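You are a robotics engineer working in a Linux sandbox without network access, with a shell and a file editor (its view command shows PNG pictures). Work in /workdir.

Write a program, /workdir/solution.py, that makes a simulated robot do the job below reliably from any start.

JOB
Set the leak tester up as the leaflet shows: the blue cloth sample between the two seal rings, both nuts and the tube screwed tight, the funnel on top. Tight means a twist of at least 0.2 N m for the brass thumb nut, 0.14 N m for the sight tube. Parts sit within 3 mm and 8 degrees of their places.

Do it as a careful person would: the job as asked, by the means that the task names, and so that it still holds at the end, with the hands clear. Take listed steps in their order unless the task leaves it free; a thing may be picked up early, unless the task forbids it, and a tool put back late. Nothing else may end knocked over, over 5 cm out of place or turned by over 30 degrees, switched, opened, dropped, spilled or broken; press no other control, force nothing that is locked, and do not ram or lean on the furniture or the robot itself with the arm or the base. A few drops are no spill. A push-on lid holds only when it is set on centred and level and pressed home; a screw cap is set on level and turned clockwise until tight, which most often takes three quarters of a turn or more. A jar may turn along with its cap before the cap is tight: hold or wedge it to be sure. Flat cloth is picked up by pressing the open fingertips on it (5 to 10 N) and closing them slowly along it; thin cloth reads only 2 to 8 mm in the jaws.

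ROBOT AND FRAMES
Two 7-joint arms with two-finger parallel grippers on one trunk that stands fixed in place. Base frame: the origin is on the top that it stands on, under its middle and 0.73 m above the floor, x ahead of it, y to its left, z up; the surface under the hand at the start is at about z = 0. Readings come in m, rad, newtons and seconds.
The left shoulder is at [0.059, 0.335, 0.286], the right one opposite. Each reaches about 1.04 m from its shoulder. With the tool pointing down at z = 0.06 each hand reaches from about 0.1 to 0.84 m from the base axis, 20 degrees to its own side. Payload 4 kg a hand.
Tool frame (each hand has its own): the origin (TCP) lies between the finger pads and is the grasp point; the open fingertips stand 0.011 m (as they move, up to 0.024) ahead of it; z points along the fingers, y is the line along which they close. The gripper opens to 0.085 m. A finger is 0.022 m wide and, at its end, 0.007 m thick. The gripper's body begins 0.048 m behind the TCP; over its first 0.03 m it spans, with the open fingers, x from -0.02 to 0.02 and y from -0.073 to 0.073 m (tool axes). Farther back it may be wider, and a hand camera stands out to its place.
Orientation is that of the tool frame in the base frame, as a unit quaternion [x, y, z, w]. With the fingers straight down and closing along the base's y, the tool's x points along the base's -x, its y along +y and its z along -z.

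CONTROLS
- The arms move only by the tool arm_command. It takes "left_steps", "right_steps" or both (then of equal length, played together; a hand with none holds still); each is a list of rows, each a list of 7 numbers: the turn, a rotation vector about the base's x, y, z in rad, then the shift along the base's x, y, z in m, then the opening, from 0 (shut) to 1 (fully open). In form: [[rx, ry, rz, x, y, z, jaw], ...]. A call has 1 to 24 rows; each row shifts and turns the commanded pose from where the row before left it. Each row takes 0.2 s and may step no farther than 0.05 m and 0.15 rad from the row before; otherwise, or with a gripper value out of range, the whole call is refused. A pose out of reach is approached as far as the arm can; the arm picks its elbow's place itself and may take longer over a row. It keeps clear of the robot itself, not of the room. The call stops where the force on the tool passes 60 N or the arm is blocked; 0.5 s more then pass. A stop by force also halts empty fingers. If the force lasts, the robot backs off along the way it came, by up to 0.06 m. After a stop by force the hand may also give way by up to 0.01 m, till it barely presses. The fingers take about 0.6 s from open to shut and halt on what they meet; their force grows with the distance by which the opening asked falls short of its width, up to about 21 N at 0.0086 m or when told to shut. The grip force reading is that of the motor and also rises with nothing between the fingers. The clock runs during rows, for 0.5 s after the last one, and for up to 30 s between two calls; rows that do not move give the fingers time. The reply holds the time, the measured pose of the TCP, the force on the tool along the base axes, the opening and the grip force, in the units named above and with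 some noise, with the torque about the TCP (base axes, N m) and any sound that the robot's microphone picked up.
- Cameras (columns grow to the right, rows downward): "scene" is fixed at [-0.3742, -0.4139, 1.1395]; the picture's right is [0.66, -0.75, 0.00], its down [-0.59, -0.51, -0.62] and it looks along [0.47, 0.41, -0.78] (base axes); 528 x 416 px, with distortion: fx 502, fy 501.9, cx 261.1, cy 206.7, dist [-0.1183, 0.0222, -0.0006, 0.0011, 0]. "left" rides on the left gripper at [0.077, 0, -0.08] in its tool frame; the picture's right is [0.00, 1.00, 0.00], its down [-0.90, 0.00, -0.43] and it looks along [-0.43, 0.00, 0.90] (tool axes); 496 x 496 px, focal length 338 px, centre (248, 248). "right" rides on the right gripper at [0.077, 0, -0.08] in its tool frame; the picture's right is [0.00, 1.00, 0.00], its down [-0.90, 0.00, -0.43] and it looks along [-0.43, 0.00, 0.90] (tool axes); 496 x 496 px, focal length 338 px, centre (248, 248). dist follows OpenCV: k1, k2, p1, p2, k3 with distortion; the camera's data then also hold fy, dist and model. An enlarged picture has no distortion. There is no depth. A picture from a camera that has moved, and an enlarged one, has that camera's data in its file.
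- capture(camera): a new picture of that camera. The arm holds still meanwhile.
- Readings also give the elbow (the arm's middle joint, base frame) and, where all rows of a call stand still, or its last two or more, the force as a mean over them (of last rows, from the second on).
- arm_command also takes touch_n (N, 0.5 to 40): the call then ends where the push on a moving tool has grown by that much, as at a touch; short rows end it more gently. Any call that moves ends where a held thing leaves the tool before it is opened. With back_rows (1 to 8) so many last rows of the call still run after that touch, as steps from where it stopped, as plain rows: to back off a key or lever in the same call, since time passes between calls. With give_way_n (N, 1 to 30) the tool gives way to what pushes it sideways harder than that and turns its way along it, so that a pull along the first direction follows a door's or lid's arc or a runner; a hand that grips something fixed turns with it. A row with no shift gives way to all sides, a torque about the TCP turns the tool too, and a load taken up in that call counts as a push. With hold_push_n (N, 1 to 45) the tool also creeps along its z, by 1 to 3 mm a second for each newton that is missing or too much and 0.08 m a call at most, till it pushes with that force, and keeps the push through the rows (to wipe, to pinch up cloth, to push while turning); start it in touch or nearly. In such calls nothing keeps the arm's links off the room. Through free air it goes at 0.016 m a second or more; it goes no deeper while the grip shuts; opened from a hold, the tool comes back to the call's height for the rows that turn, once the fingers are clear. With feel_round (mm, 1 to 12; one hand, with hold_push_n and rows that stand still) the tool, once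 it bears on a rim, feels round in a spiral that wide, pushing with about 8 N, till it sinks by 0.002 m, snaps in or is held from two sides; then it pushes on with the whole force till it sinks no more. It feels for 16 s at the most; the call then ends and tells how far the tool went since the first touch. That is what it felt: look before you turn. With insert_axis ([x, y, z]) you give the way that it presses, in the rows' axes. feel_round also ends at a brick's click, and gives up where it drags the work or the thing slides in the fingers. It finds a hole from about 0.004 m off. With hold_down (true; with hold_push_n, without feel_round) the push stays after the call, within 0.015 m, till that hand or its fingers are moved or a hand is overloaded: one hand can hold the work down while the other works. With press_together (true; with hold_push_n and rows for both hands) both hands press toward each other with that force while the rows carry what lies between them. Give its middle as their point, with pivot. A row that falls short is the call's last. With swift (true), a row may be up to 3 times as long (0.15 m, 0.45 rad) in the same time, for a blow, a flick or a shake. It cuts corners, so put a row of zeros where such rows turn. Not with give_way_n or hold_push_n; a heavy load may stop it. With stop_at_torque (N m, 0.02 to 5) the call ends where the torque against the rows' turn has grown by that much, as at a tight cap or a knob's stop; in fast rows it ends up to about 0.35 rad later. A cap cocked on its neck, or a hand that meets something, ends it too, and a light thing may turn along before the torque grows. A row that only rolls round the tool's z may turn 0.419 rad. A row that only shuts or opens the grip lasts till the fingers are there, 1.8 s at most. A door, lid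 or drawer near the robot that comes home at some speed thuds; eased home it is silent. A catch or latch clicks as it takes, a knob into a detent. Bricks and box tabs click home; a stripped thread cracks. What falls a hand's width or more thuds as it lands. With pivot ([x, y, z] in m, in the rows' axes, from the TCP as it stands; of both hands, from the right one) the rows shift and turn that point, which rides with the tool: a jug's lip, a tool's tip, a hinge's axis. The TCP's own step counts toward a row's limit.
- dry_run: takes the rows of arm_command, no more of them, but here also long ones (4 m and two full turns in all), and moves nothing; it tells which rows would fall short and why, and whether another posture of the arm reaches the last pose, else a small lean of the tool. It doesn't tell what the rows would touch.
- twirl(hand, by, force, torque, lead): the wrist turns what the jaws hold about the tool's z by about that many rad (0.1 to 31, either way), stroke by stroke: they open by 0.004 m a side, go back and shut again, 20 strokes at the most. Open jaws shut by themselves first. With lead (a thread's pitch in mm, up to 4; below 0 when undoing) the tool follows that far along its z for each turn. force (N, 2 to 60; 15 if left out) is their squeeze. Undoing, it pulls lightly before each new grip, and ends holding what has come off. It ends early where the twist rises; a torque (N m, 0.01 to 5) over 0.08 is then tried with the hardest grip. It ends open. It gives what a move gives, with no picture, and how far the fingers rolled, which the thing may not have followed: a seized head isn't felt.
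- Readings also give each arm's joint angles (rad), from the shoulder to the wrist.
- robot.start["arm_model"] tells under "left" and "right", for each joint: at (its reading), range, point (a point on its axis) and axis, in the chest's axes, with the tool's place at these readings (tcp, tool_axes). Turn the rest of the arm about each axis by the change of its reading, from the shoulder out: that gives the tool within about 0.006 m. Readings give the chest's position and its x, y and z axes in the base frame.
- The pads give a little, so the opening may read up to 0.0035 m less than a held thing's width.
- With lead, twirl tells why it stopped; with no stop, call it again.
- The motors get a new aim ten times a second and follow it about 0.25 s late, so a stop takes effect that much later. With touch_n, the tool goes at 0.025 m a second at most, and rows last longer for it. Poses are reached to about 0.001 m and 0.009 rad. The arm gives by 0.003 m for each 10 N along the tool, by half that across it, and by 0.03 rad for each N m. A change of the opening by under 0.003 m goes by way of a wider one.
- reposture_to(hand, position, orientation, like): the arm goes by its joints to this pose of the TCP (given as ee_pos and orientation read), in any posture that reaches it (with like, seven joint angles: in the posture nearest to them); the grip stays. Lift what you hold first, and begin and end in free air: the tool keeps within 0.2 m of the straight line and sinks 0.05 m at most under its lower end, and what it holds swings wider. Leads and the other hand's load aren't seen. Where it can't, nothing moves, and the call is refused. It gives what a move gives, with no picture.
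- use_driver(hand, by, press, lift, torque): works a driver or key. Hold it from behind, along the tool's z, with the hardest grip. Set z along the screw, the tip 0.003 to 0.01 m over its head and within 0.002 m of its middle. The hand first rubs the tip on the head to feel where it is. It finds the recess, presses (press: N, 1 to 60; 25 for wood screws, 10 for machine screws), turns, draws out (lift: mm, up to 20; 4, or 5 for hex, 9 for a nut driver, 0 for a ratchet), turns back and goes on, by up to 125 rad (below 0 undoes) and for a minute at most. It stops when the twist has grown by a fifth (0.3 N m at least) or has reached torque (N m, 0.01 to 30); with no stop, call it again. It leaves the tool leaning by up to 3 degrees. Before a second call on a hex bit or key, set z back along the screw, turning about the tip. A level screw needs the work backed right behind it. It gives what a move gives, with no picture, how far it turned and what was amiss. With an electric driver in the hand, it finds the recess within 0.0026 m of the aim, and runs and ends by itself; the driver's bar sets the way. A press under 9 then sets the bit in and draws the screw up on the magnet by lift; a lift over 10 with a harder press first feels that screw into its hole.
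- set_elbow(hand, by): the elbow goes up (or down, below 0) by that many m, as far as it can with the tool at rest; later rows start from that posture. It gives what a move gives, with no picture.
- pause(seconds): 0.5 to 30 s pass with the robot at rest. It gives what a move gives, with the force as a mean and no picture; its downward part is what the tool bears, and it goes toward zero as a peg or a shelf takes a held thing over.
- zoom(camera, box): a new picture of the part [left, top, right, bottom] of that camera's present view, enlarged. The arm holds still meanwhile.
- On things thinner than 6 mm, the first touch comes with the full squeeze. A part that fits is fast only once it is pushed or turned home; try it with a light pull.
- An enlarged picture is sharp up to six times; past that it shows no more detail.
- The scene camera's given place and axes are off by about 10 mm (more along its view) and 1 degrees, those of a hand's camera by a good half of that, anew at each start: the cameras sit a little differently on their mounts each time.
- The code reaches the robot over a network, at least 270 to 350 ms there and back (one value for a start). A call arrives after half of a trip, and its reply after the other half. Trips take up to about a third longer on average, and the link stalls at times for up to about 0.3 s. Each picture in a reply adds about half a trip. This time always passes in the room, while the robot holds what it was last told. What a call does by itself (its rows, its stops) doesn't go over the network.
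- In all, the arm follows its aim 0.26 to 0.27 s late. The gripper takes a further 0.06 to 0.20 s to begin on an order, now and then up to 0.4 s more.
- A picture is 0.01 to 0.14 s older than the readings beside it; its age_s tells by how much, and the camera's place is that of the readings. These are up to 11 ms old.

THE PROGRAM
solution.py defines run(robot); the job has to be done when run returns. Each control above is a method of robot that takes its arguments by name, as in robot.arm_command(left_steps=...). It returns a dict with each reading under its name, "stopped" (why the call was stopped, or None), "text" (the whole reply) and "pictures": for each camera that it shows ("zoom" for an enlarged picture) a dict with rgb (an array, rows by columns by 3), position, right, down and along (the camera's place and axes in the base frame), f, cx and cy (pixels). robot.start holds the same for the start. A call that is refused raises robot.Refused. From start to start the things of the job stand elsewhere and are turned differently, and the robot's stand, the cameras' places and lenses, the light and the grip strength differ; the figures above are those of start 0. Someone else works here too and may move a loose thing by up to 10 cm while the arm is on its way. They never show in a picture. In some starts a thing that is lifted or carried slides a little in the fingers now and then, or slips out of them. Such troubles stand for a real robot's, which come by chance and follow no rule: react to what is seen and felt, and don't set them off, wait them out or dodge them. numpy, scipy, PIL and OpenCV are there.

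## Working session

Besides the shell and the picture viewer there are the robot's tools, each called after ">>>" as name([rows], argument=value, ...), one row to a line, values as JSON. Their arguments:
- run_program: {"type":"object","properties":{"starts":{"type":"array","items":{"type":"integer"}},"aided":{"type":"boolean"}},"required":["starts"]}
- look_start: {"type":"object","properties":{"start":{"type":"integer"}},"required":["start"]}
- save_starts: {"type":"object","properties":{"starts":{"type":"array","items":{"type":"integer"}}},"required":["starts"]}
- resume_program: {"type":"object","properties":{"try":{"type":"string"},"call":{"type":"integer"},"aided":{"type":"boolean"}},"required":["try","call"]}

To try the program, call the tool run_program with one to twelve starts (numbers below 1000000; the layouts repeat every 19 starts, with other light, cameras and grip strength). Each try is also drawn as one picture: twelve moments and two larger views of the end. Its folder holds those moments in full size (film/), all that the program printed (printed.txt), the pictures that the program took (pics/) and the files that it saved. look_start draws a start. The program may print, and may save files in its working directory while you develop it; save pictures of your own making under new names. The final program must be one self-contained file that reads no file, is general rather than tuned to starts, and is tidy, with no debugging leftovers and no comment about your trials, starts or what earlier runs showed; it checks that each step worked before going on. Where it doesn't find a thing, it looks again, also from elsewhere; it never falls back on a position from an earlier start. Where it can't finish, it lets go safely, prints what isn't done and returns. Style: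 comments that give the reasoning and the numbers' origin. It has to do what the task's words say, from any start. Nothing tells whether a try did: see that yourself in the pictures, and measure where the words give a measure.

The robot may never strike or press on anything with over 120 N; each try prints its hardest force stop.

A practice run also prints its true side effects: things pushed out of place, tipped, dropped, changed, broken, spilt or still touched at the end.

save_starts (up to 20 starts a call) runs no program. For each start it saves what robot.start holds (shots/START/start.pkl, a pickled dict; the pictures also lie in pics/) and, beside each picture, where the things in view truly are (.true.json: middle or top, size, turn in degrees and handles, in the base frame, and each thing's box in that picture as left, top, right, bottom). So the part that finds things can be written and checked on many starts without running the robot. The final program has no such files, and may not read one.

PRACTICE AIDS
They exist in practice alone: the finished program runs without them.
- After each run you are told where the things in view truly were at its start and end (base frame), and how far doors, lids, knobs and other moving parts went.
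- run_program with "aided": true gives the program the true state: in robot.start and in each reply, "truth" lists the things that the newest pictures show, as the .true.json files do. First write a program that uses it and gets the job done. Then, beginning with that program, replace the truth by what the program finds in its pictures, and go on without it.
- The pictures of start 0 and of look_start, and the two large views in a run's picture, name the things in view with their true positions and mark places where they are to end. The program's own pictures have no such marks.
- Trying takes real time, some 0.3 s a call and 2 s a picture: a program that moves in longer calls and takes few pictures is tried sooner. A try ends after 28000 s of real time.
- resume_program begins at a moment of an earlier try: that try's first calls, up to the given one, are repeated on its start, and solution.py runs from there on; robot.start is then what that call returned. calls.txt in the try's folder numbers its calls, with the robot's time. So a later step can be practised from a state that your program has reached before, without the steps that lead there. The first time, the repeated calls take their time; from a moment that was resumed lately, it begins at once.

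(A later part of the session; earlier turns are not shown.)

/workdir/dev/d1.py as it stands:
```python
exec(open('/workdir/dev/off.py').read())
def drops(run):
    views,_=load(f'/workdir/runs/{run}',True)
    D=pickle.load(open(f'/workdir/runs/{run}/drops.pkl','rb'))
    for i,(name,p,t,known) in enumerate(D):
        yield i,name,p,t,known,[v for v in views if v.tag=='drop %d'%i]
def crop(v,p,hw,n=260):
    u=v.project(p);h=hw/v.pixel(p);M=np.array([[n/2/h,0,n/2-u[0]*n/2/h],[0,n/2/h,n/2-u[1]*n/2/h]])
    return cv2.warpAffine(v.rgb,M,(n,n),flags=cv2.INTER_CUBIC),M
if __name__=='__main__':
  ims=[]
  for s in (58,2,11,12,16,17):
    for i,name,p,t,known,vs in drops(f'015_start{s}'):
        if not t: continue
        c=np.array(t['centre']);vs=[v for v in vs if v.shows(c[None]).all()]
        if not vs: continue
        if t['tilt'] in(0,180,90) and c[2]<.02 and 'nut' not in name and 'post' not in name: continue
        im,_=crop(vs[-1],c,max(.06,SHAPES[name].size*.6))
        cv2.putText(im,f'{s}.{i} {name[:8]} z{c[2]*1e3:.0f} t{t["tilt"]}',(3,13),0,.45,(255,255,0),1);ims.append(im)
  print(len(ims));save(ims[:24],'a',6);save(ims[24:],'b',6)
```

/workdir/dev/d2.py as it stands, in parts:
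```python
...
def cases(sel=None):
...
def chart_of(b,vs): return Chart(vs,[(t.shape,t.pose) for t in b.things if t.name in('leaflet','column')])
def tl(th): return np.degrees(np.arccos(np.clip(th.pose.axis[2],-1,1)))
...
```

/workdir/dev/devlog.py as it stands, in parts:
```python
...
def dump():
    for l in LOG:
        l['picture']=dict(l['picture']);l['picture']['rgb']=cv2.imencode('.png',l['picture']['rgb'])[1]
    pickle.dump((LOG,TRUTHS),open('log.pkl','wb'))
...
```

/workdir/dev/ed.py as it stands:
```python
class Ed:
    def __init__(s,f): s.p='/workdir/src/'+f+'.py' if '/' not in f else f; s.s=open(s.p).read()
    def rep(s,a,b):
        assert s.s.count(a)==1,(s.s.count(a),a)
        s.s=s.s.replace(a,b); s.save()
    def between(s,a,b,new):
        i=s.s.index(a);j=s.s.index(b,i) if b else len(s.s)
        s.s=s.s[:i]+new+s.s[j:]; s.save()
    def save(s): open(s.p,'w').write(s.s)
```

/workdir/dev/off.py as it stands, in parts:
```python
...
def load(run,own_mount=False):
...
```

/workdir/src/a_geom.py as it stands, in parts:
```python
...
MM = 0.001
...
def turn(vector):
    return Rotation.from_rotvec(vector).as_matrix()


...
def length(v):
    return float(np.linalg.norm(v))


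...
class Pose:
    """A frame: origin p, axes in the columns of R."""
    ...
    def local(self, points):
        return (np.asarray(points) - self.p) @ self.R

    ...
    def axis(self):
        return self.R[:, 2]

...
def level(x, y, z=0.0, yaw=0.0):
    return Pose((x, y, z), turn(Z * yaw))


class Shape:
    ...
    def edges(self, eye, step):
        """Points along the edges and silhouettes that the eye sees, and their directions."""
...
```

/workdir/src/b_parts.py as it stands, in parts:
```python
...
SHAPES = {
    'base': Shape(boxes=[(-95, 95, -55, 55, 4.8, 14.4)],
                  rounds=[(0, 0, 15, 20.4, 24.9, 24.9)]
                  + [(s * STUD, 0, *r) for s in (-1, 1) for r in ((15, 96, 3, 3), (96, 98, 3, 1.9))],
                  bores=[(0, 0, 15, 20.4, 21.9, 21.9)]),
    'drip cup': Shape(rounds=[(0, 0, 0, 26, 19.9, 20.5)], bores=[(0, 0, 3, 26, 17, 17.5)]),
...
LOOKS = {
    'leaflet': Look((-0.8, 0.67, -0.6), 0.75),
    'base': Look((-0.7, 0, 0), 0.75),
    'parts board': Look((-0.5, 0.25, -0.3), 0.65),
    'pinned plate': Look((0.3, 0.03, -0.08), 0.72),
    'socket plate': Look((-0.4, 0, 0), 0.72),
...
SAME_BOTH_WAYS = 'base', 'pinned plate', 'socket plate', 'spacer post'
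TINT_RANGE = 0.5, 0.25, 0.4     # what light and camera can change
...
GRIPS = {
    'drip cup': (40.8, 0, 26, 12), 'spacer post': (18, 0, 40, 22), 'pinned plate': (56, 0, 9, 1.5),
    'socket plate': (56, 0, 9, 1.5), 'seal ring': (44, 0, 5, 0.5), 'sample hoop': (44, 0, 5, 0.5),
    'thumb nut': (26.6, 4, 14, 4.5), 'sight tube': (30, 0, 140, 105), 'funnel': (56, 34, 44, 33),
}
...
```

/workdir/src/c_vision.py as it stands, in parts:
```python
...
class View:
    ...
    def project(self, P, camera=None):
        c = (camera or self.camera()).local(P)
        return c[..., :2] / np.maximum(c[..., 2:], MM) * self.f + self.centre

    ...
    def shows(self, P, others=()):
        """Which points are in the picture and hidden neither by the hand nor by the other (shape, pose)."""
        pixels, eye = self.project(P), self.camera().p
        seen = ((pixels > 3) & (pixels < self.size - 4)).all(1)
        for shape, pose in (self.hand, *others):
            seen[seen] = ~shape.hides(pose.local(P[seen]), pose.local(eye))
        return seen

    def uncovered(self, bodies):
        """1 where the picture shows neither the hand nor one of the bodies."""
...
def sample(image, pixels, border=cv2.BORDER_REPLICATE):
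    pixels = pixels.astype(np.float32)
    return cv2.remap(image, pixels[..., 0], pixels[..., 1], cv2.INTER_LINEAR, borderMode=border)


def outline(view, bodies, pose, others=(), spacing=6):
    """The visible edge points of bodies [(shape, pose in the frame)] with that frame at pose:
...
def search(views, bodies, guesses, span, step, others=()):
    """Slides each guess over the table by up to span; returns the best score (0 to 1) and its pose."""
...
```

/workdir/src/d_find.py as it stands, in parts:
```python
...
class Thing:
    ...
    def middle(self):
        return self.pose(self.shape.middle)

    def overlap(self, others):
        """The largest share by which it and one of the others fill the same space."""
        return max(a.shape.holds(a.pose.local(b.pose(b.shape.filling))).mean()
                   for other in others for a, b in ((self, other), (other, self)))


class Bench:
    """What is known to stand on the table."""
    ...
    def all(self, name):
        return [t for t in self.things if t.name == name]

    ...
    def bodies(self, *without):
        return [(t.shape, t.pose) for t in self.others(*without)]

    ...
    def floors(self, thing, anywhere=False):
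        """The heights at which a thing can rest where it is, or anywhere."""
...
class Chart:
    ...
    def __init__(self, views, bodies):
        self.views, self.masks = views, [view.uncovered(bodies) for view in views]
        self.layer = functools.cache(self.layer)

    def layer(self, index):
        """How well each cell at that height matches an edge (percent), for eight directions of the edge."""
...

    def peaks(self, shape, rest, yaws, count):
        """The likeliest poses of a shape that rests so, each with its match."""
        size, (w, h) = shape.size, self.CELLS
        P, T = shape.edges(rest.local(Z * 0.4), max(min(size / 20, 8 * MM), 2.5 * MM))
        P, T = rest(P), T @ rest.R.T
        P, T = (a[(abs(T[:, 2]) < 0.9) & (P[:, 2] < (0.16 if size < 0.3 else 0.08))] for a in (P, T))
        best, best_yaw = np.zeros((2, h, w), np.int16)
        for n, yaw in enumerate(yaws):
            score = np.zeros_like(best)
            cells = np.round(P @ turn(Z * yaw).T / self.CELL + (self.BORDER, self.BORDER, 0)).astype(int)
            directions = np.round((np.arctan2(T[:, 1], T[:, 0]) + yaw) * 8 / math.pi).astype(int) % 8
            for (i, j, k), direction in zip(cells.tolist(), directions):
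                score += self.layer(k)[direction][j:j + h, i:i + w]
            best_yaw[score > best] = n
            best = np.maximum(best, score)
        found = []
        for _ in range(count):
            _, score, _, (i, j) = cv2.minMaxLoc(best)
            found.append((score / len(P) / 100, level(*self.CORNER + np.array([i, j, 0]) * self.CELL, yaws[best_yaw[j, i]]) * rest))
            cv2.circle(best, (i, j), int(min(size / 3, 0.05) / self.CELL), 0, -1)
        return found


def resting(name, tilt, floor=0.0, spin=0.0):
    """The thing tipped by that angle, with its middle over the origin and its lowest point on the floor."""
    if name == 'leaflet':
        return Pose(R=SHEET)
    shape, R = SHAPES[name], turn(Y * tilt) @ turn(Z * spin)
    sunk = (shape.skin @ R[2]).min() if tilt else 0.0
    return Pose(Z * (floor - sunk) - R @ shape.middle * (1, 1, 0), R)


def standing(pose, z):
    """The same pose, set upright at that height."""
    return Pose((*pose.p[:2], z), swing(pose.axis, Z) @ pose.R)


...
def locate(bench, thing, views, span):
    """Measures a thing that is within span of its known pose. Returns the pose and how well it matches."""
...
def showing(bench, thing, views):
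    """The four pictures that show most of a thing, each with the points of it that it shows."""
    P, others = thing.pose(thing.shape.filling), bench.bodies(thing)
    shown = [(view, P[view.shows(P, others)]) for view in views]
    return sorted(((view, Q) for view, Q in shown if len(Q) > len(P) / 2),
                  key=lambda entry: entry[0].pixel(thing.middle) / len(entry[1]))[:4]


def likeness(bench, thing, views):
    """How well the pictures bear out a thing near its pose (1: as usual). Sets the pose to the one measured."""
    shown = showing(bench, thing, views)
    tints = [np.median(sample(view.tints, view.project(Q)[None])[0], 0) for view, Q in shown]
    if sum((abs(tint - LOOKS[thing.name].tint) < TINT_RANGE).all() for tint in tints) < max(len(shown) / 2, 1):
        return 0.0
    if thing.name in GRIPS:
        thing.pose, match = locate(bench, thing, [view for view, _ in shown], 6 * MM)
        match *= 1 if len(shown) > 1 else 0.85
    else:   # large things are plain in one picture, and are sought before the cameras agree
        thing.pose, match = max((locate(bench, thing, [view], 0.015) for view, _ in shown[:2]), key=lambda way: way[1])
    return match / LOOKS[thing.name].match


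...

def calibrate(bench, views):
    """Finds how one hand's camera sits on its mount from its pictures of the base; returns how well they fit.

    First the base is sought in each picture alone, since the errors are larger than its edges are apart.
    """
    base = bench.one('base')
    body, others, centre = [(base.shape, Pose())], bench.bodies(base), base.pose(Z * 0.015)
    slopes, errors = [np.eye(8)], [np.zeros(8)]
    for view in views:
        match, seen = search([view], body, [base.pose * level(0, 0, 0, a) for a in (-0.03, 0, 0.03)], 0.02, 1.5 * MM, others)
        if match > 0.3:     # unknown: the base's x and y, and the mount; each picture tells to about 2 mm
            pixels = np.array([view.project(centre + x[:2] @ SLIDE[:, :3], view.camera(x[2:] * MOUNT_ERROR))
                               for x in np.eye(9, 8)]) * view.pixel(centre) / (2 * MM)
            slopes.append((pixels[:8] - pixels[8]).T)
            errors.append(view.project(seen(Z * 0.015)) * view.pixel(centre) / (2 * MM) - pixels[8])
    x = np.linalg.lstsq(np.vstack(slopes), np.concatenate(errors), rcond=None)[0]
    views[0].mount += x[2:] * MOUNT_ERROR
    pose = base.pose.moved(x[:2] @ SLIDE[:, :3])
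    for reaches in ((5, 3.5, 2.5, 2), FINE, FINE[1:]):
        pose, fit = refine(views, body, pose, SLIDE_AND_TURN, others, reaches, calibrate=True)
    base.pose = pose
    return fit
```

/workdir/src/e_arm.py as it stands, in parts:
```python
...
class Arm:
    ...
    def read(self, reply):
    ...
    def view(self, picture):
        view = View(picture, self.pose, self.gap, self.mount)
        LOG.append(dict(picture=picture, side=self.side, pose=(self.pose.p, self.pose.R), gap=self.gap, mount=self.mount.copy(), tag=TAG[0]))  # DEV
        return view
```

```bash
cd /workdir && python3 - <<'E'
exec(open('dev/ed.py').read())
e=Ed('d_find')
e.between('    def peaks(','def resting(','''    def peaks(self, name, rest, count, about=None):
        """The likeliest poses of a thing that rests so, each with its match: anywhere, or within 24 mm of a point."""
        shape, first, (w, h) = SHAPES[name], np.zeros(3, int), self.CELLS
        if about is not None:
            first[:2] = np.clip((about - self.CORNER)[:2] / self.CELL - 8, 0, (w - 17, h - 17))
            w = h = 17
        P, T = shape.edges(rest.local(Z * 0.4), max(min(shape.size / 20, 8 * MM), 2.5 * MM))
        P, T = rest(P), T @ rest.R.T
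        P, T = (a[(abs(T[:, 2]) < 0.9) & (P[:, 2] < (0.08 if name == 'leaflet' else 0.16))] for a in (P, T))
        yaws = np.arange(0, 2 * math.pi, 0.014 / min(shape.size, 0.35))
        if abs(rest.axis[2]) > 0.99:
            yaws = yaws[yaws < math.pi * (1 if name in SAME_BOTH_WAYS else 2)] if len(shape.boxes) else [0.0]
        best, best_yaw = np.zeros((2, h, w), np.int16)
        for n, yaw in enumerate(yaws):
            score = np.zeros_like(best)
            cells = np.round(P @ turn(Z * yaw).T / self.CELL + (self.BORDER, self.BORDER, 0)).astype(int) + first
            directions = np.round((np.arctan2(T[:, 1], T[:, 0]) + yaw) * 8 / math.pi).astype(int) % 8
            for (i, j, k), direction in zip(cells.tolist(), directions.tolist()):
                score += self.layer(k)[direction][j:j + h, i:i + w]
            best_yaw[score > best] = n
            best = np.maximum(best, score)
        found = []
        for _ in range(count):
            _, score, _, (i, j) = cv2.minMaxLoc(best)
            place = level(*self.CORNER + (first + (i, j, 0)) * self.CELL, yaws[best_yaw[j, i]])
            found.append((score / max(len(P), 20) / 100, Thing(name, place * rest)))
            cv2.circle(best, (i, j), int(min(shape.size / 3, 0.05) / self.CELL), 0, -1)
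        return found


''')
e.between('def likeness(','def calibrate(','''def coloured(thing, shown):
    """Whether the pictures that show the thing have its colour there."""
    tints = [np.median(sample(view.tints, view.project(P)[None])[0], 0) for view, P in shown]
    return sum((abs(tint - LOOKS[thing.name].tint) < TINT_RANGE).all() for tint in tints) >= max(len(shown) / 2, 1)


def likeness(bench, thing, views):
    """How well the pictures bear out a thing near its pose (1: as usual). Sets the pose to the one measured."""
    shown = showing(bench, thing, views)
    if not coloured(thing, shown):
        return 0.0
    if thing.name in GRIPS:
        thing.pose, match = locate(bench, thing, [view for view, _ in shown], 6 * MM)
        match *= 1 if len(shown) > 1 else 0.85
    else:   # large things are plain in one picture, and are sought before the cameras agree
        thing.pose, match = max((locate(bench, thing, [view], 0.015) for view, _ in shown[:2]), key=lambda way: way[1])
    return match / LOOKS[thing.name].match


def ranked(found):
    return sorted(found, key=lambda entry: -entry[0])


def choose(bench, found, least, count):
    """The best of the (match, thing) that are in the way neither of each other nor of what is known."""
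    chosen = []
    for match, thing in ranked(found):
        if len(chosen) < count and match > least and thing.overlap(bench.things + chosen) < 0.12:
            chosen.append(thing)
    return chosen


def find(bench, chart, name, count):
    """Adds to the bench up to so many more things of that name, as far as the chart's pictures show them."""
    found = []
    for tilt, floor in itertools.product(np.radians(LOOKS[name].tilts), bench.floors(Thing(name, Pose()), anywhere=True)):
        for match, thing in chart.peaks(name, resting(name, tilt, floor), 5):
            if match > 0.35 and floor in bench.floors(thing) and thing.overlap(bench.things) < 0.12:
                found.append((likeness(bench, thing, chart.views) * (0.9 if tilt else 1), thing))
                thing.dev = found[-1][0], match  # DEV
        if len(choose(bench, found, 0.9, count)) == count:      # beyond doubt: the rarer ways to rest needn't be tried
            break
    bench.dev = found  # DEV
    bench.things += choose(bench, found, 0.73, count)


''')
E
cat > dev/d3.py <<'E'
exec(open('/workdir/dev/d2.py').read().rsplit('if __name__==',1)[0])
def suspects(bench,chart,name):
    tilts=(0,) if 'plate' in name else (0,90) if name in('spacer post','sight tube') else (0,50,90)
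    found=[e for tilt in tilts for floor in np.arange(0,.09,.011) for e in chart.peaks(name,resting(name,math.radians(tilt),floor),5)]
    out=[]
    for m,th in ranked(found):
        if m>.3 and all(length((th.middle-o.middle)[:2])>.015 for _,o in out) and th.overlap(bench.things)<.3 and coloured(th,showing(bench,th,chart.views)):
            out.append((m,th))
            if len(out)==8: break
    return out
if __name__=='__main__':
  for key,name,t,b,vs,allv in cases(sys.argv[1:]):
    t0=time.time();ch=chart_of(b,vs)
    S=suspects(b,ch,name);t1=time.time()
    o=[(m,length((th.middle-t['centre'])[:2])*1e3,likeness(b,th,vs)) for m,th in S]
    print(key,name,'t',t['tilt'],' '.join('%s%.2f/%.2f'%('*'*int(d<15),m,l) for m,d,l in o),'%.0f+%.0fs'%(t1-t0,time.time()-t1),flush=True)
E
export OMP_NUM_THREADS=1; (timeout 570 python3 dev/d3.py 58 2 11 > /tmp/a.txt 2>&1 &) ; timeout 570 python3 dev/d3.py 12 16 17 > /tmp/b.txt 2>&1; sleep 20; cat /tmp/a.txt /tmp/b.txt
```

```text
Still running in the background as job /tmp/bash_jobs.1000/fabe8fd8a329 (pid 13617).
```

```bash
cat /tmp/a.txt /tmp/b.txt | awk '{ if ($0 !~ /t -?[0-9]+ \*/ ) print "!!", $0; else print substr($0,1,75) }'
```

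```text
!! 58.0 seal ring t 0 0.80/0.28 0.80/0.69 0.75/0.54 0.74/0.49 0.73/0.29 0.72/0.78 0.70/0.25 *0.67/0.82 8+2s
58.1 sample hoop t 0 *0.83/1.13 0.43/0.50 12+1s
58.2 seal ring t 180 *0.80/1.03 0.76/0.24 0.74/0.31 0.66/0.51 0.48/0.17 0.4
58.3 socket plate t 9 *0.53/0.68 0.42/0.49 0.31/0.25 4+2s
58.4 socket plate t 0 *0.70/0.93 0.47/0.78 0.37/0.49 0.35/0.43 0.33/0.21 0.
58.5 thumb nut t 0 *0.71/1.04 0.60/0.67 0.49/0.30 0.46/0.50 0.41/0.38 0.40/
58.6 thumb nut t 0 *0.74/1.06 0.65/0.60 0.44/0.46 0.42/0.31 10+1s
12.0 pinned plate t 21 *0.51/0.71 6+1s
12.1 seal ring t 180 *0.82/1.06 0.72/0.80 0.64/0.26 0.53/0.62 0.48/0.47 0.4
12.2 sample hoop t 9 *0.81/1.10 0.46/0.53 0.40/0.46 12+1s
12.3 seal ring t 180 *0.83/1.06 0.71/0.23 0.71/0.27 0.68/0.25 0.68/0.18 0.6
12.4 socket plate t 0 *0.70/0.97 0.41/0.73 0.36/0.37 0.35/0.32 0.32/0.28 0.
!! 12.5 thumb nut t 180 0.66/0.78 *0.66/0.98 0.66/0.38 0.65/0.62 0.56/0.54 0.37/0.29 9+1s
```

```bash
cd /workdir && python3 - <<'E'
exec(open('dev/ed.py').read())
e=Ed('d_find')
e.rep('''        self.layer = functools.cache(self.layer)
''','''        self.layers = {}
''')
e.rep('''                score += self.layer(k)[direction][j:j + h, i:i + w]
''','''                if k not in self.layers:
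                    self.layers[k] = self.layer(k)
                score += self.layers[k][direction][j:j + h, i:i + w]
''')
E
export OMP_NUM_THREADS=1; (timeout 500 python3 dev/d3.py 58 2 11 > /tmp/a.txt 2>&1 &) ; timeout 500 python3 dev/d3.py 12 16 17 > /tmp/b.txt 2>&1; sleep 30; cat /tmp/a.txt /tmp/b.txt | awk '{ if ($0 !~ /t -?[0-9]+ \*/ ) print "!!", $0; else print substr($0,1,62), $NF }'
```

```text
!! 58.0 seal ring t 0 0.80/0.28 0.80/0.69 0.75/0.54 0.74/0.49 0.73/0.29 0.72/0.78 0.70/0.25 *0.67/0.82 7+2s
58.1 sample hoop t 0 *0.83/1.13 0.43/0.50 10+1s 10+1s
58.2 seal ring t 180 *0.80/1.03 0.76/0.24 0.74/0.31 0.66/0.51  10+3s
58.3 socket plate t 9 *0.53/0.68 0.42/0.49 0.31/0.25 4+2s 4+2s
58.4 socket plate t 0 *0.70/0.93 0.47/0.78 0.37/0.49 0.35/0.43 5+4s
58.5 thumb nut t 0 *0.71/1.04 0.60/0.67 0.49/0.30 0.46/0.50 0. 8+1s
58.6 thumb nut t 0 *0.74/1.06 0.65/0.60 0.44/0.46 0.42/0.31 7+ 7+1s
58.7 sight tube t 0 *0.63/1.01 0.62/0.47 0.53/0.31 0.47/0.36 0 6+4s
58.8 funnel t 86 *0.42/0.94 0.37/0.25 0.36/0.41 12+1s 12+1s
2.0 pinned plate t 7 *0.65/1.11 4+1s 4+1s
2.1 pinned plate t 8 *0.53/1.12 5+1s 5+1s
!! 2.2 seal ring t 180 0.73/0.87 0.73/0.86 0.72/0.86 0.72/0.88 0.72/0.86 0.72/0.85 0.71/0.83 0.70/0.54 6+4s
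2.3 sample hoop t 1 *0.82/1.13 0.53/0.52 0.50/0.43 11+1s 11+1s
!! 2.4 seal ring t 159 0.72/0.61 0.71/0.51 *0.71/0.87 0.70/0.71 0.67/0.58 0.67/0.52 0.52/0.40 0.49/0.40 9+4s
!! 2.5 socket plate t 170 0.42/0.62 *0.36/0.57 0.34/0.67 0.33/0.43 0.33/0.24 0.33/0.33 0.31/0.35 0.30/0.31 6+6s
2.6 thumb nut t 0 *0.73/1.08 0.62/0.55 0.59/0.71 0.54/0.49 0.4 9+2s
!! 2.7 thumb nut t 0 0.65/0.80 0.61/0.69 *0.53/0.67 0.50/0.54 0.40/0.37 0.39/0.35 9+2s
!! 2.8 sight tube t 90 0.53/0.29 0.49/0.27 0.47/0.39 0.44/0.30 0.42/0.35 0.41/0.22 0.41/0.27 0.40/0.57 7+3s
2.9 funnel t 0 *0.78/1.35 0.58/0.76 0.56/0.68 *0.42/0.41 0.37/ 14+3s
2.10 funnel t 3 *0.78/1.29 0.58/0.87 0.51/0.72 0.41/0.45 0.34/ 13+3s
11.0 spacer post t 90 *0.63/0.76 0.55/0.47 0.53/0.26 0.50/0.48 4+2s
11.1 spacer post t 90 *0.62/0.82 0.53/0.46 0.52/0.51 0.51/0.37 4+3s
11.2 pinned plate t 9 *0.51/1.10 5+1s 5+1s
11.3 pinned plate t 0 *0.56/1.08 4+1s 4+1s
!! 11.4 seal ring t 0 0.67/0.33 0.67/0.50 0.65/0.30 0.65/0.51 0.64/0.50 0.61/0.30 *0.61/0.70 0.58/0.40 8+3s
11.5 sample hoop t 0 *0.82/1.16 0.45/0.49 0.43/0.45 12+2s 12+2s
!! 11.6 seal ring t 0 0.67/0.72 0.65/0.27 0.64/0.42 0.64/0.48 *0.62/0.87 0.51/0.59 0.44/0.50 0.41/0.34 12+3s
11.7 socket plate t 0 *0.63/0.89 0.37/0.36 0.35/0.32 0.35/0.39 5+3s
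11.8 socket plate t 0 *0.59/0.88 0.45/0.59 0.34/0.36 0.33/0.42 5+4s
!! 11.9 sight tube t 0 0.62/0.51 *0.60/0.98 0.48/0.39 0.42/0.54 0.38/0.25 0.38/0.38 0.37/0.32 0.36/0.32 7+3s
11.10 funnel t 63 *0.53/0.73 0.36/0.26 0.33/0.33 *0.32/0.35 12 12+2s
11.11 funnel t 62 *0.41/0.89 13+1s 13+1s
12.0 pinned plate t 21 *0.51/0.71 4+1s 4+1s
12.1 seal ring t 180 *0.82/1.06 0.72/0.80 0.64/0.26 0.53/0.62  9+2s
12.2 sample hoop t 9 *0.81/1.10 0.46/0.53 0.40/0.46 10+1s 10+1s
12.3 seal ring t 180 *0.83/1.06 0.71/0.23 0.71/0.27 0.68/0.25  7+3s
12.4 socket plate t 0 *0.70/0.97 0.41/0.73 0.36/0.37 0.35/0.32 5+7s
!! 12.5 thumb nut t 180 0.66/0.78 *0.66/0.98 0.66/0.38 0.65/0.62 0.56/0.54 0.37/0.29 7+1s
12.6 thumb nut t 48 *0.71/1.06 0.55/0.72 0.52/0.58 0.39/0.47 0 8+1s
!! 12.7 sight tube t 94 0.64/0.37 0.61/0.78 0.55/0.27 0.53/0.29 0.53/0.35 *0.51/0.99 0.49/0.30 0.49/0.51 5+2s
12.8 funnel t 64 *0.45/0.70 *0.44/0.50 12+1s 12+1s
12.9 funnel t 57 *0.53/1.04 0.40/0.25 0.37/0.40 13+1s 13+1s
16.0 spacer post t 0 *0.59/1.10 0.57/0.56 0.52/0.07 0.48/0.43  4+3s
!! 16.1 spacer post t 90 0.67/0.53 0.67/0.44 0.64/0.43 0.63/0.48 0.59/0.55 *0.58/0.80 0.57/0.42 0.51/0.29 4+2s
16.2 pinned plate t 17 *0.49/0.93 5+1s 5+1s
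!! 16.3 seal ring t 17 0.75/0.92 0.71/0.14 0.69/0.25 0.69/0.17 0.66/0.27 0.66/0.42 *0.66/0.82 0.66/0.43 8+2s
16.4 sample hoop t 152 *0.79/1.07 *0.52/0.66 0.46/0.54 12+1s 12+1s
!! 16.5 seal ring t 90 0.74/0.30 0.74/0.25 0.74/0.26 0.73/0.37 0.72/0.74 0.72/0.70 0.71/0.55 0.71/0.25 8+4s
16.6 socket plate t 13 *0.61/0.82 0.55/0.93 0.43/0.50 0.39/0.4 4+6s
16.7 thumb nut t 180 *0.69/1.00 0.63/0.68 *0.48/0.34 0.46/0.48 9+2s
16.8 sight tube t 90 *0.61/1.03 0.55/0.28 0.53/0.24 0.48/0.31  7+2s
16.9 funnel t 0 *0.80/1.32 0.60/0.81 0.47/0.74 0.46/0.56 0.45/ 13+3s
16.10 funnel t 62 *0.42/0.78 0.39/0.49 0.38/0.35 0.32/0.19 13+ 13+2s
!! 17.0 seal ring t 58 0.66/0.13 0.63/0.61 0.62/0.28 0.62/0.21 0.61/0.27 *0.61/0.68 0.60/0.29 0.57/0.21 8+3s
17.1 sample hoop t 180 *0.75/1.08 *0.43/0.49 0.42/0.38 9+1s 9+1s
17.2 seal ring t 0 *0.82/1.07 0.64/0.21 0.64/0.33 0.62/0.38 0. 9+4s
17.3 socket plate t 176 *0.53/0.70 0.43/0.70 0.34/0.33 0.34/0. 6+6s
17.4 thumb nut t 165 *0.57/0.86 *0.41/0.29 10+1s 10+1s
!! 17.5 sight tube t 90 0.56/0.26 *0.53/0.97 0.45/0.21 0.43/0.20 0.41/0.45 0.40/0.24 0.40/0.51 0.39/0.31 7+3s
!! 17.6 funnel t 62 0.39/0.40 *0.37/0.41 *0.37/0.78 0.35/0.48 14+2s
17.7 funnel t 63 *0.44/0.92 0.34/0.25 0.31/0.02 13+2s 13+2s
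```

```bash
cd /workdir && cat > dev/d4.py <<'E'
exec(open('/workdir/dev/d2.py').read().rsplit('if __name__==',1)[0])
for s in (2,11,16,17,58,12):
    views,_=load(f'/workdir/runs/015_start{s}',True)
    D=pickle.load(open(f'/workdir/runs/015_start{s}/drops.pkl','rb'))
    b=Bench([])
    for n,pp,R,f in D[0][3]: b.things.append(Thing(n,Pose(pp,R)))
    for side in('left','right'):
        W=[v for v in views if v.side==side and v.f<340]
        print(s,side,'median green',np.round([np.median(np.log(v.image[...,1]+5)[v.uncovered([])>0]) for v in W[:14]],2))
        for name in('seal ring','base','socket plate'):
            o=[]
            for th in b.all(name)[:1]:
                for v in views[:22]:
                    if v.side!=side: continue
                    P=th.pose(th.shape.filling);P=P[v.shows(P,b.bodies(th))]
                    if len(P)>200: o.append(np.median(sample(np.log(v.image+5),v.project(P)[None])[0],0)[1])
            print('    ',name,np.round(o,2))
E
python3 dev/d4.py
```

```text
2 left median green [4.99 4.97 5.07 4.91 5.04 5.09 4.86 4.99 4.99 4.99 4.92 5.01 4.98 4.99]
     seal ring []
     base [4.2  4.37 4.18 4.18 4.21 4.44 4.2 ]
     socket plate [4.4  4.52 4.52 4.39]
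2 right median green [5.13 5.19 5.19 5.11 5.19 5.06 5.04 4.93]
     seal ring [4.63 4.5  4.09 3.99 3.99]
     base [4.37 4.3  4.62 4.39 4.18]
     socket plate []
11 left median green [4.96 5.01 4.93 4.83 5.01 5.   4.9  4.87 4.93 4.87 4.93 5.   4.9  4.89]
     seal ring [4.18]
     base [4.41 4.42 4.08 4.17 4.2  4.36]
     socket plate [4.44 4.41]
11 right median green [5.09 5.03 5.06 5.15 5.04 4.99 4.94 4.97 4.99 4.96 4.91 4.97 4.99 4.97]
     seal ring [3.88 3.69]
     base [4.31 4.28 4.41 4.23 4.22]
     socket plate []
16 left median green [4.76 4.91 4.8  4.86 4.83 4.87 4.71 4.9  4.88 4.96 4.9  4.81 4.8  4.81]
     seal ring []
     base [4.12 4.24 4.11 4.1  4.22 4.18]
     socket plate [4.21 4.41 4.21 4.56 4.5 ]
16 right median green [5.15 5.2  5.12 5.19 5.13 5.07 5.01 5.1  5.02 4.95 5.18 5.16 5.19 5.13]
     seal ring [4.69 4.17 3.95 3.97 3.93]
     base [4.49 4.42 4.31 4.36 4.27]
     socket plate []
17 left median green [5.13 4.99 4.96 4.92 4.95 5.04 4.9  4.92 5.04 5.01 4.97 5.07 4.97 5.02]
     seal ring []
     base [4.33 4.51 4.27 4.2  4.37 4.65]
     socket plate [4.49 4.76 4.68 4.67]
17 right median green [4.95 5.04 5.04 5.02 4.99 4.8  4.92 4.93]
     seal ring [3.84 4.48 3.78 3.89]
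     base [4.4  4.25 4.3  4.46 4.22]
     socket plate []
58 left median green [4.97 4.99 4.93 4.86 4.92 4.92 4.8  4.9  5.01 4.92 4.88 4.99 4.87 4.93]
     seal ring []
     base [4.3]
     socket plate [4.34 4.49 4.23 4.57]
58 right median green [4.99 5.01 5.14 5.08 5.08 4.87 4.99 5.01 4.95 4.98 4.97 4.93 4.86 4.93]
     seal ring [4.3  4.18 3.78 3.86]
     base []
     socket plate []
12 left median green [4.75 4.74 4.73 4.76 4.8  4.81 4.68 4.68 4.79 4.86 4.7  4.67 4.71 4.82]
     seal ring [4.2]
     base [3.77 4.11 4.   4.   4.1  4.01]
     socket plate [4.2  4.22 4.4  4.26 4.38]
12 right median green [5.06 4.95 5.11 5.23 5.04 5.01 4.98 4.96 4.96 4.98 4.95 4.96]
     seal ring [4.14 4.03 4.32 3.91 4.04]
     base [4.29 4.38 4.42 4.14]
     socket plate []
```

```bash
cd /workdir && cat > dev/d3.py <<'E'
exec(open('/workdir/dev/d2.py').read().rsplit('if __name__==',1)[0])
SYM=('seal ring','sample hoop','spacer post')
def suspects(bench,chart,name):
    out=[]
    for tilt in (0,) if 'plate' in name else (0,90) if name!='funnel' else (0,63):
        found=[e for floor in np.arange(0,.09,.011) for e in chart.peaks(name,resting(name,math.radians(tilt),floor),5)]
        mine=[]
        for m,th in ranked(found):
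            if len(mine)<6 and m>.3 and all(length((th.middle-o.middle)[:2])>.015 for o in mine) and th.overlap(bench.things)<.3 and coloured(th,showing(bench,th,chart.views)):
                mine.append(th)
        out+=[(likeness(bench,th,chart.views),th) for th in mine]
    return ranked(out)
def attitudes(thing):
    if 'plate' in thing.name:
        flat=standing(thing.pose,0).R
        return [flat@turn((r,p,0))@turn(X*f) for r in np.arange(-2,3)*.25 for p in np.arange(-2,3)*.15 for f in(0,math.pi)]
    step=min(0.35,0.02/thing.shape.size)
    return [turn(Z*yaw)@turn(Y*tilt) for tilt in np.linspace(0,math.pi,1+round(math.pi/step)) if tilt<1.65 or thing.name not in SYM
            for yaw in np.linspace(0,2*math.pi,max(1,round(2*math.pi*math.sin(tilt)/step)),endpoint=False)]
def scan(bench,thing,views,span,rises):
    body,others=[(thing.shape,Pose())],bench.bodies(thing)
    others=[(s,p) for s,p in others if length(p(s.middle)-thing.middle)<s.size/2+.15]
    G=[Pose(thing.middle+Z*h-R@thing.shape.middle,R) for R in attitudes(thing) for h in rises]
    return ranked(search(views,body,[g],span,max(span/40,1.5*MM),others) for g in G)
if __name__=='__main__':
  for key,name,t,b,vs,allv in cases(sys.argv[1:]):
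    t0=time.time();ch=chart_of(b,vs)
    S=suspects(b,ch,name);t1=time.time()
    o=' '.join('%s%.2f'%('*'*int(length((th.middle-t['centre'])[:2])<.015),l) for l,th in S[:6])
    true=[th for l,th in S if length((th.middle-t['centre'])[:2])<.02]
    if true:
        H=scan(b,true[0],vs,.012,(-.008,0,.008));t2=time.time();out=[]
        pickle.dump((true[0].pose.p,true[0].pose.R,[(m,p.p,p.R) for m,p in H]),open(f'/tmp/cand_{key}.pkl','wb'))
        for m,p in H[:8]:
            th=Thing(name,p);l=likeness(b,th,allv);out.append((l,m,th))
        o+=' => '+' '.join('%.2f(%.2f,t%.0f,e%.0f)'%(l,m,tl(th),length(th.middle-t['centre'])*1e3) for l,m,th in ranked(out)[:3])+' %.0f+%.0f+%.0fs'%(t1-t0,t2-t1,time.time()-t2)
    print(key,name,'t',t['tilt'],'|',o,flush=True)
E
export OMP_NUM_THREADS=1; (timeout 560 python3 dev/d3.py 58.0 58.3 58.5 58.8 2.0 2.1 2.2 2.4 2.5 2.7 2.10 11.0 11.2 11.4 11.8 11.10 > /tmp/a.txt 2>&1 &) ; timeout 560 python3 dev/d3.py 12.0 12.2 12.5 12.6 12.7 16.0 16.1 16.2 16.3 16.4 16.5 16.6 16.7 17.0 17.3 17.4 17.6 > /tmp/b.txt 2>&1; cat /tmp/a.txt /tmp/b.txt
```

```text
58.0 seal ring t 0 | *0.82 0.78 0.69 0.54 0.49 0.34 => 0.80(0.57,t0,e1) 0.80(0.65,t0,e1) 0.80(0.59,t0,e1) 10+4+3s
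58.3 socket plate t 9 | *0.68 0.49 0.25 => 0.88(0.49,t9,e1) 0.88(0.50,t9,e1) 0.83(0.47,t171,e11) 5+4+7s
58.5 thumb nut t 0 | 1.06 *1.04 0.56 0.50 0.47 => 1.07(0.77,t0,e1) 1.07(0.72,t0,e1) 1.06(0.76,t0,e1) 6+6+3s
58.8 funnel t 86 | *0.57 0.41 0.28 => 1.00(0.37,t86,e0) 0.99(0.41,t87,e0) 0.99(0.47,t87,e0) 13+22+8s
2.0 pinned plate t 7 | *1.11 => 1.32(0.87,t174,e12) 1.32(0.91,t174,e12) 1.32(0.92,t174,e12) 5+6+7s
2.1 pinned plate t 8 | *1.12 => 1.30(0.80,t172,e13) 1.30(0.85,t172,e13) 1.30(0.70,t172,e13) 6+6+8s
2.2 seal ring t 180 | 0.88 0.87 0.86 0.86 0.86 0.85 => 0.77(0.63,t0,e1) 0.76(0.69,t0,e1) 0.76(0.63,t0,e1) 7+4+2s
2.4 seal ring t 159 | *0.87 0.71 0.65 0.61 0.58 0.52 => 0.90(0.72,t22,e1) 0.90(0.71,t22,e1) 0.89(0.78,t22,e1) 9+3+2s
2.5 socket plate t 170 | 0.67 0.62 *0.57 0.43 0.33 0.24 => 1.10(0.41,t170,e0) 1.10(0.57,t170,e0) 1.10(0.48,t170,e0) 7+5+10s
2.7 thumb nut t 0 | 0.80 0.69 *0.67 *0.40 *0.37 0.37 => 0.00(0.51,t80,e44) 0.00(0.50,t80,e54) 0.00(0.49,t80,e51) 9+7+0s
2.10 funnel t 3 | *1.29 0.73 0.56 *0.56 0.27 => 1.36(0.72,t3,e1) 1.36(0.75,t3,e1) 1.36(0.76,t3,e1) 15+32+5s
11.0 spacer post t 90 | *0.76 0.59 0.52 0.50 0.48 0.47 => 0.90(0.53,t84,e10) 0.89(0.39,t84,e10) 0.88(0.41,t90,e1) 10+3+6s
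11.2 pinned plate t 9 | *1.10 => 1.27(0.69,t171,e12) 1.27(0.63,t171,e12) 1.27(0.65,t171,e12) 6+7+11s
11.4 seal ring t 0 | *0.70 0.51 0.51 0.50 0.50 0.40 => 0.80(0.54,t4,e1) 0.79(0.54,t5,e1) 0.79(0.56,t2,e1) 12+6+3s
11.8 socket plate t 0 | *0.88 0.59 0.43 0.42 0.36 0.30 => 0.93(0.50,t0,e0) 0.93(0.63,t0,e0) 0.93(0.46,t0,e0) 10+8+11s
11.10 funnel t 63 | *0.98 0.35 *0.33 => 0.97(0.31,t63,e1) 0.97(0.30,t63,e1) 0.97(0.44,t63,e1) 13+26+9s
12.0 pinned plate t 21 | *0.71 => 1.17(0.55,t158,e13) 1.17(0.57,t158,e13) 1.17(0.69,t158,e13) 7+4+8s
12.2 sample hoop t 9 | *1.10 0.46 => 1.18(0.88,t10,e1) 1.18(0.87,t11,e1) 1.11(0.88,t0,e4) 7+5+4s
12.5 thumb nut t 180 | *0.98 0.78 0.65 0.57 0.54 0.29 => 1.03(0.67,t180,e0) 1.02(0.70,t180,e0) 1.02(0.70,t180,e0) 6+6+2s
12.6 thumb nut t 48 | *0.83 0.69 0.58 0.50 0.47 0.37 => 1.05(0.66,t46,e2) 1.05(0.62,t46,e2) 1.05(0.63,t46,e2) 9+5+4s
12.7 sight tube t 94 | *0.99 0.78 0.65 0.43 0.41 0.40 => 1.03(0.37,t94,e1) 1.03(0.35,t94,e1) 1.02(0.39,t94,e1) 11+56+7s
16.0 spacer post t 0 | *1.10 0.68 0.56 0.53 0.43 0.37 => 1.11(0.52,t17,e7) 1.09(0.71,t18,e6) 1.09(0.57,t18,e6) 8+2+1s
16.1 spacer post t 90 | *0.80 0.55 0.53 0.48 0.44 0.43 => 0.87(0.35,t87,e3) 0.85(0.45,t90,e1) 0.84(0.42,t90,e1) 6+2+4s
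16.2 pinned plate t 17 | *0.93 => 1.25(0.69,t164,e11) 1.24(0.69,t164,e11) 1.24(0.77,t164,e11) 5+6+11s
16.3 seal ring t 17 | 0.92 *0.82 0.43 0.43 0.42 0.41 => 0.93(0.72,t18,e1) 0.93(0.73,t18,e1) 0.93(0.72,t18,e1) 11+5+4s
16.4 sample hoop t 152 | *1.07 0.54 => 1.18(0.86,t29,e2) 1.18(0.87,t29,e2) 1.18(0.88,t29,e2) 9+5+6s
16.5 seal ring t 90 | 0.74 0.70 0.41 0.39 0.37 *0.30 => 0.81(0.54,t90,e1) 0.81(0.58,t90,e1) 0.81(0.54,t90,e1) 11+5+5s
16.6 socket plate t 13 | 0.93 *0.82 0.50 0.40 *0.26 0.26 => 1.02(0.51,t13,e1) 1.02(0.57,t14,e1) 1.02(0.55,t14,e1) 12+7+11s
16.7 thumb nut t 180 | *1.00 0.68 *0.49 0.48 0.45 0.36 => 0.99(0.67,t180,e0) 0.98(0.69,t180,e0) 0.97(0.69,t180,e0) 10+8+4s
17.0 seal ring t 58 | 0.64 0.61 *0.45 0.40 0.36 0.29 => 0.73(0.48,t58,e1) 0.73(0.40,t58,e1) 0.73(0.58,t58,e1) 12+5+5s
17.3 socket plate t 176 | 0.70 *0.70 0.33 0.26 0.19 0.19 => 0.99(0.56,t177,e2) 0.99(0.60,t177,e2) 0.99(0.54,t177,e2) 11+6+10s
17.4 thumb nut t 165 | *0.78 0.30 0.13 => 0.80(0.56,t0,e3) 0.79(0.58,t0,e3) 0.78(0.56,t0,e3) 9+8+3s
17.6 funnel t 62 | *0.80 0.48 0.40 => 0.93(0.39,t63,e1) 0.93(0.49,t63,e1) 0.93(0.45,t63,e1) 16+26+7s
```

```bash
cd /workdir && cat > dev/d5.py <<'E'
exec(open('/workdir/dev/d3.py').read().rsplit('if __name__==',1)[0])
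ims=[]
for key,name,t,b,vs,allv in cases(sys.argv[1:]):
    for l,th in suspects(b,chart_of(b,vs),name)[:3]:
        v=showing(b,th,vs)[0][0] if showing(b,th,vs) else vs[0]
        im,M=crop(v,th.middle,max(.05,th.shape.size*.6));P,px,n=outline(v,[(th.shape,Pose())],th.pose,b.bodies(),3)
        for p in px: cv2.circle(im,tuple((M@np.r_[p,1]).astype(int).tolist()),1,(255,0,0),-1)
        cv2.putText(im,f'{key} {l:.2f} n{len(showing(b,th,vs))} t{tl(th):.0f} z{th.middle[2]*1e3:.0f}',(3,13),0,.45,(255,255,0),1);ims.append(im)
save(ims,'a',6)
E
OMP_NUM_THREADS=1 python3 dev/d5.py 58.0 58.5 2.2 2.7 2.5 16.5 16.6 17.0
```

```text
(no output)
```

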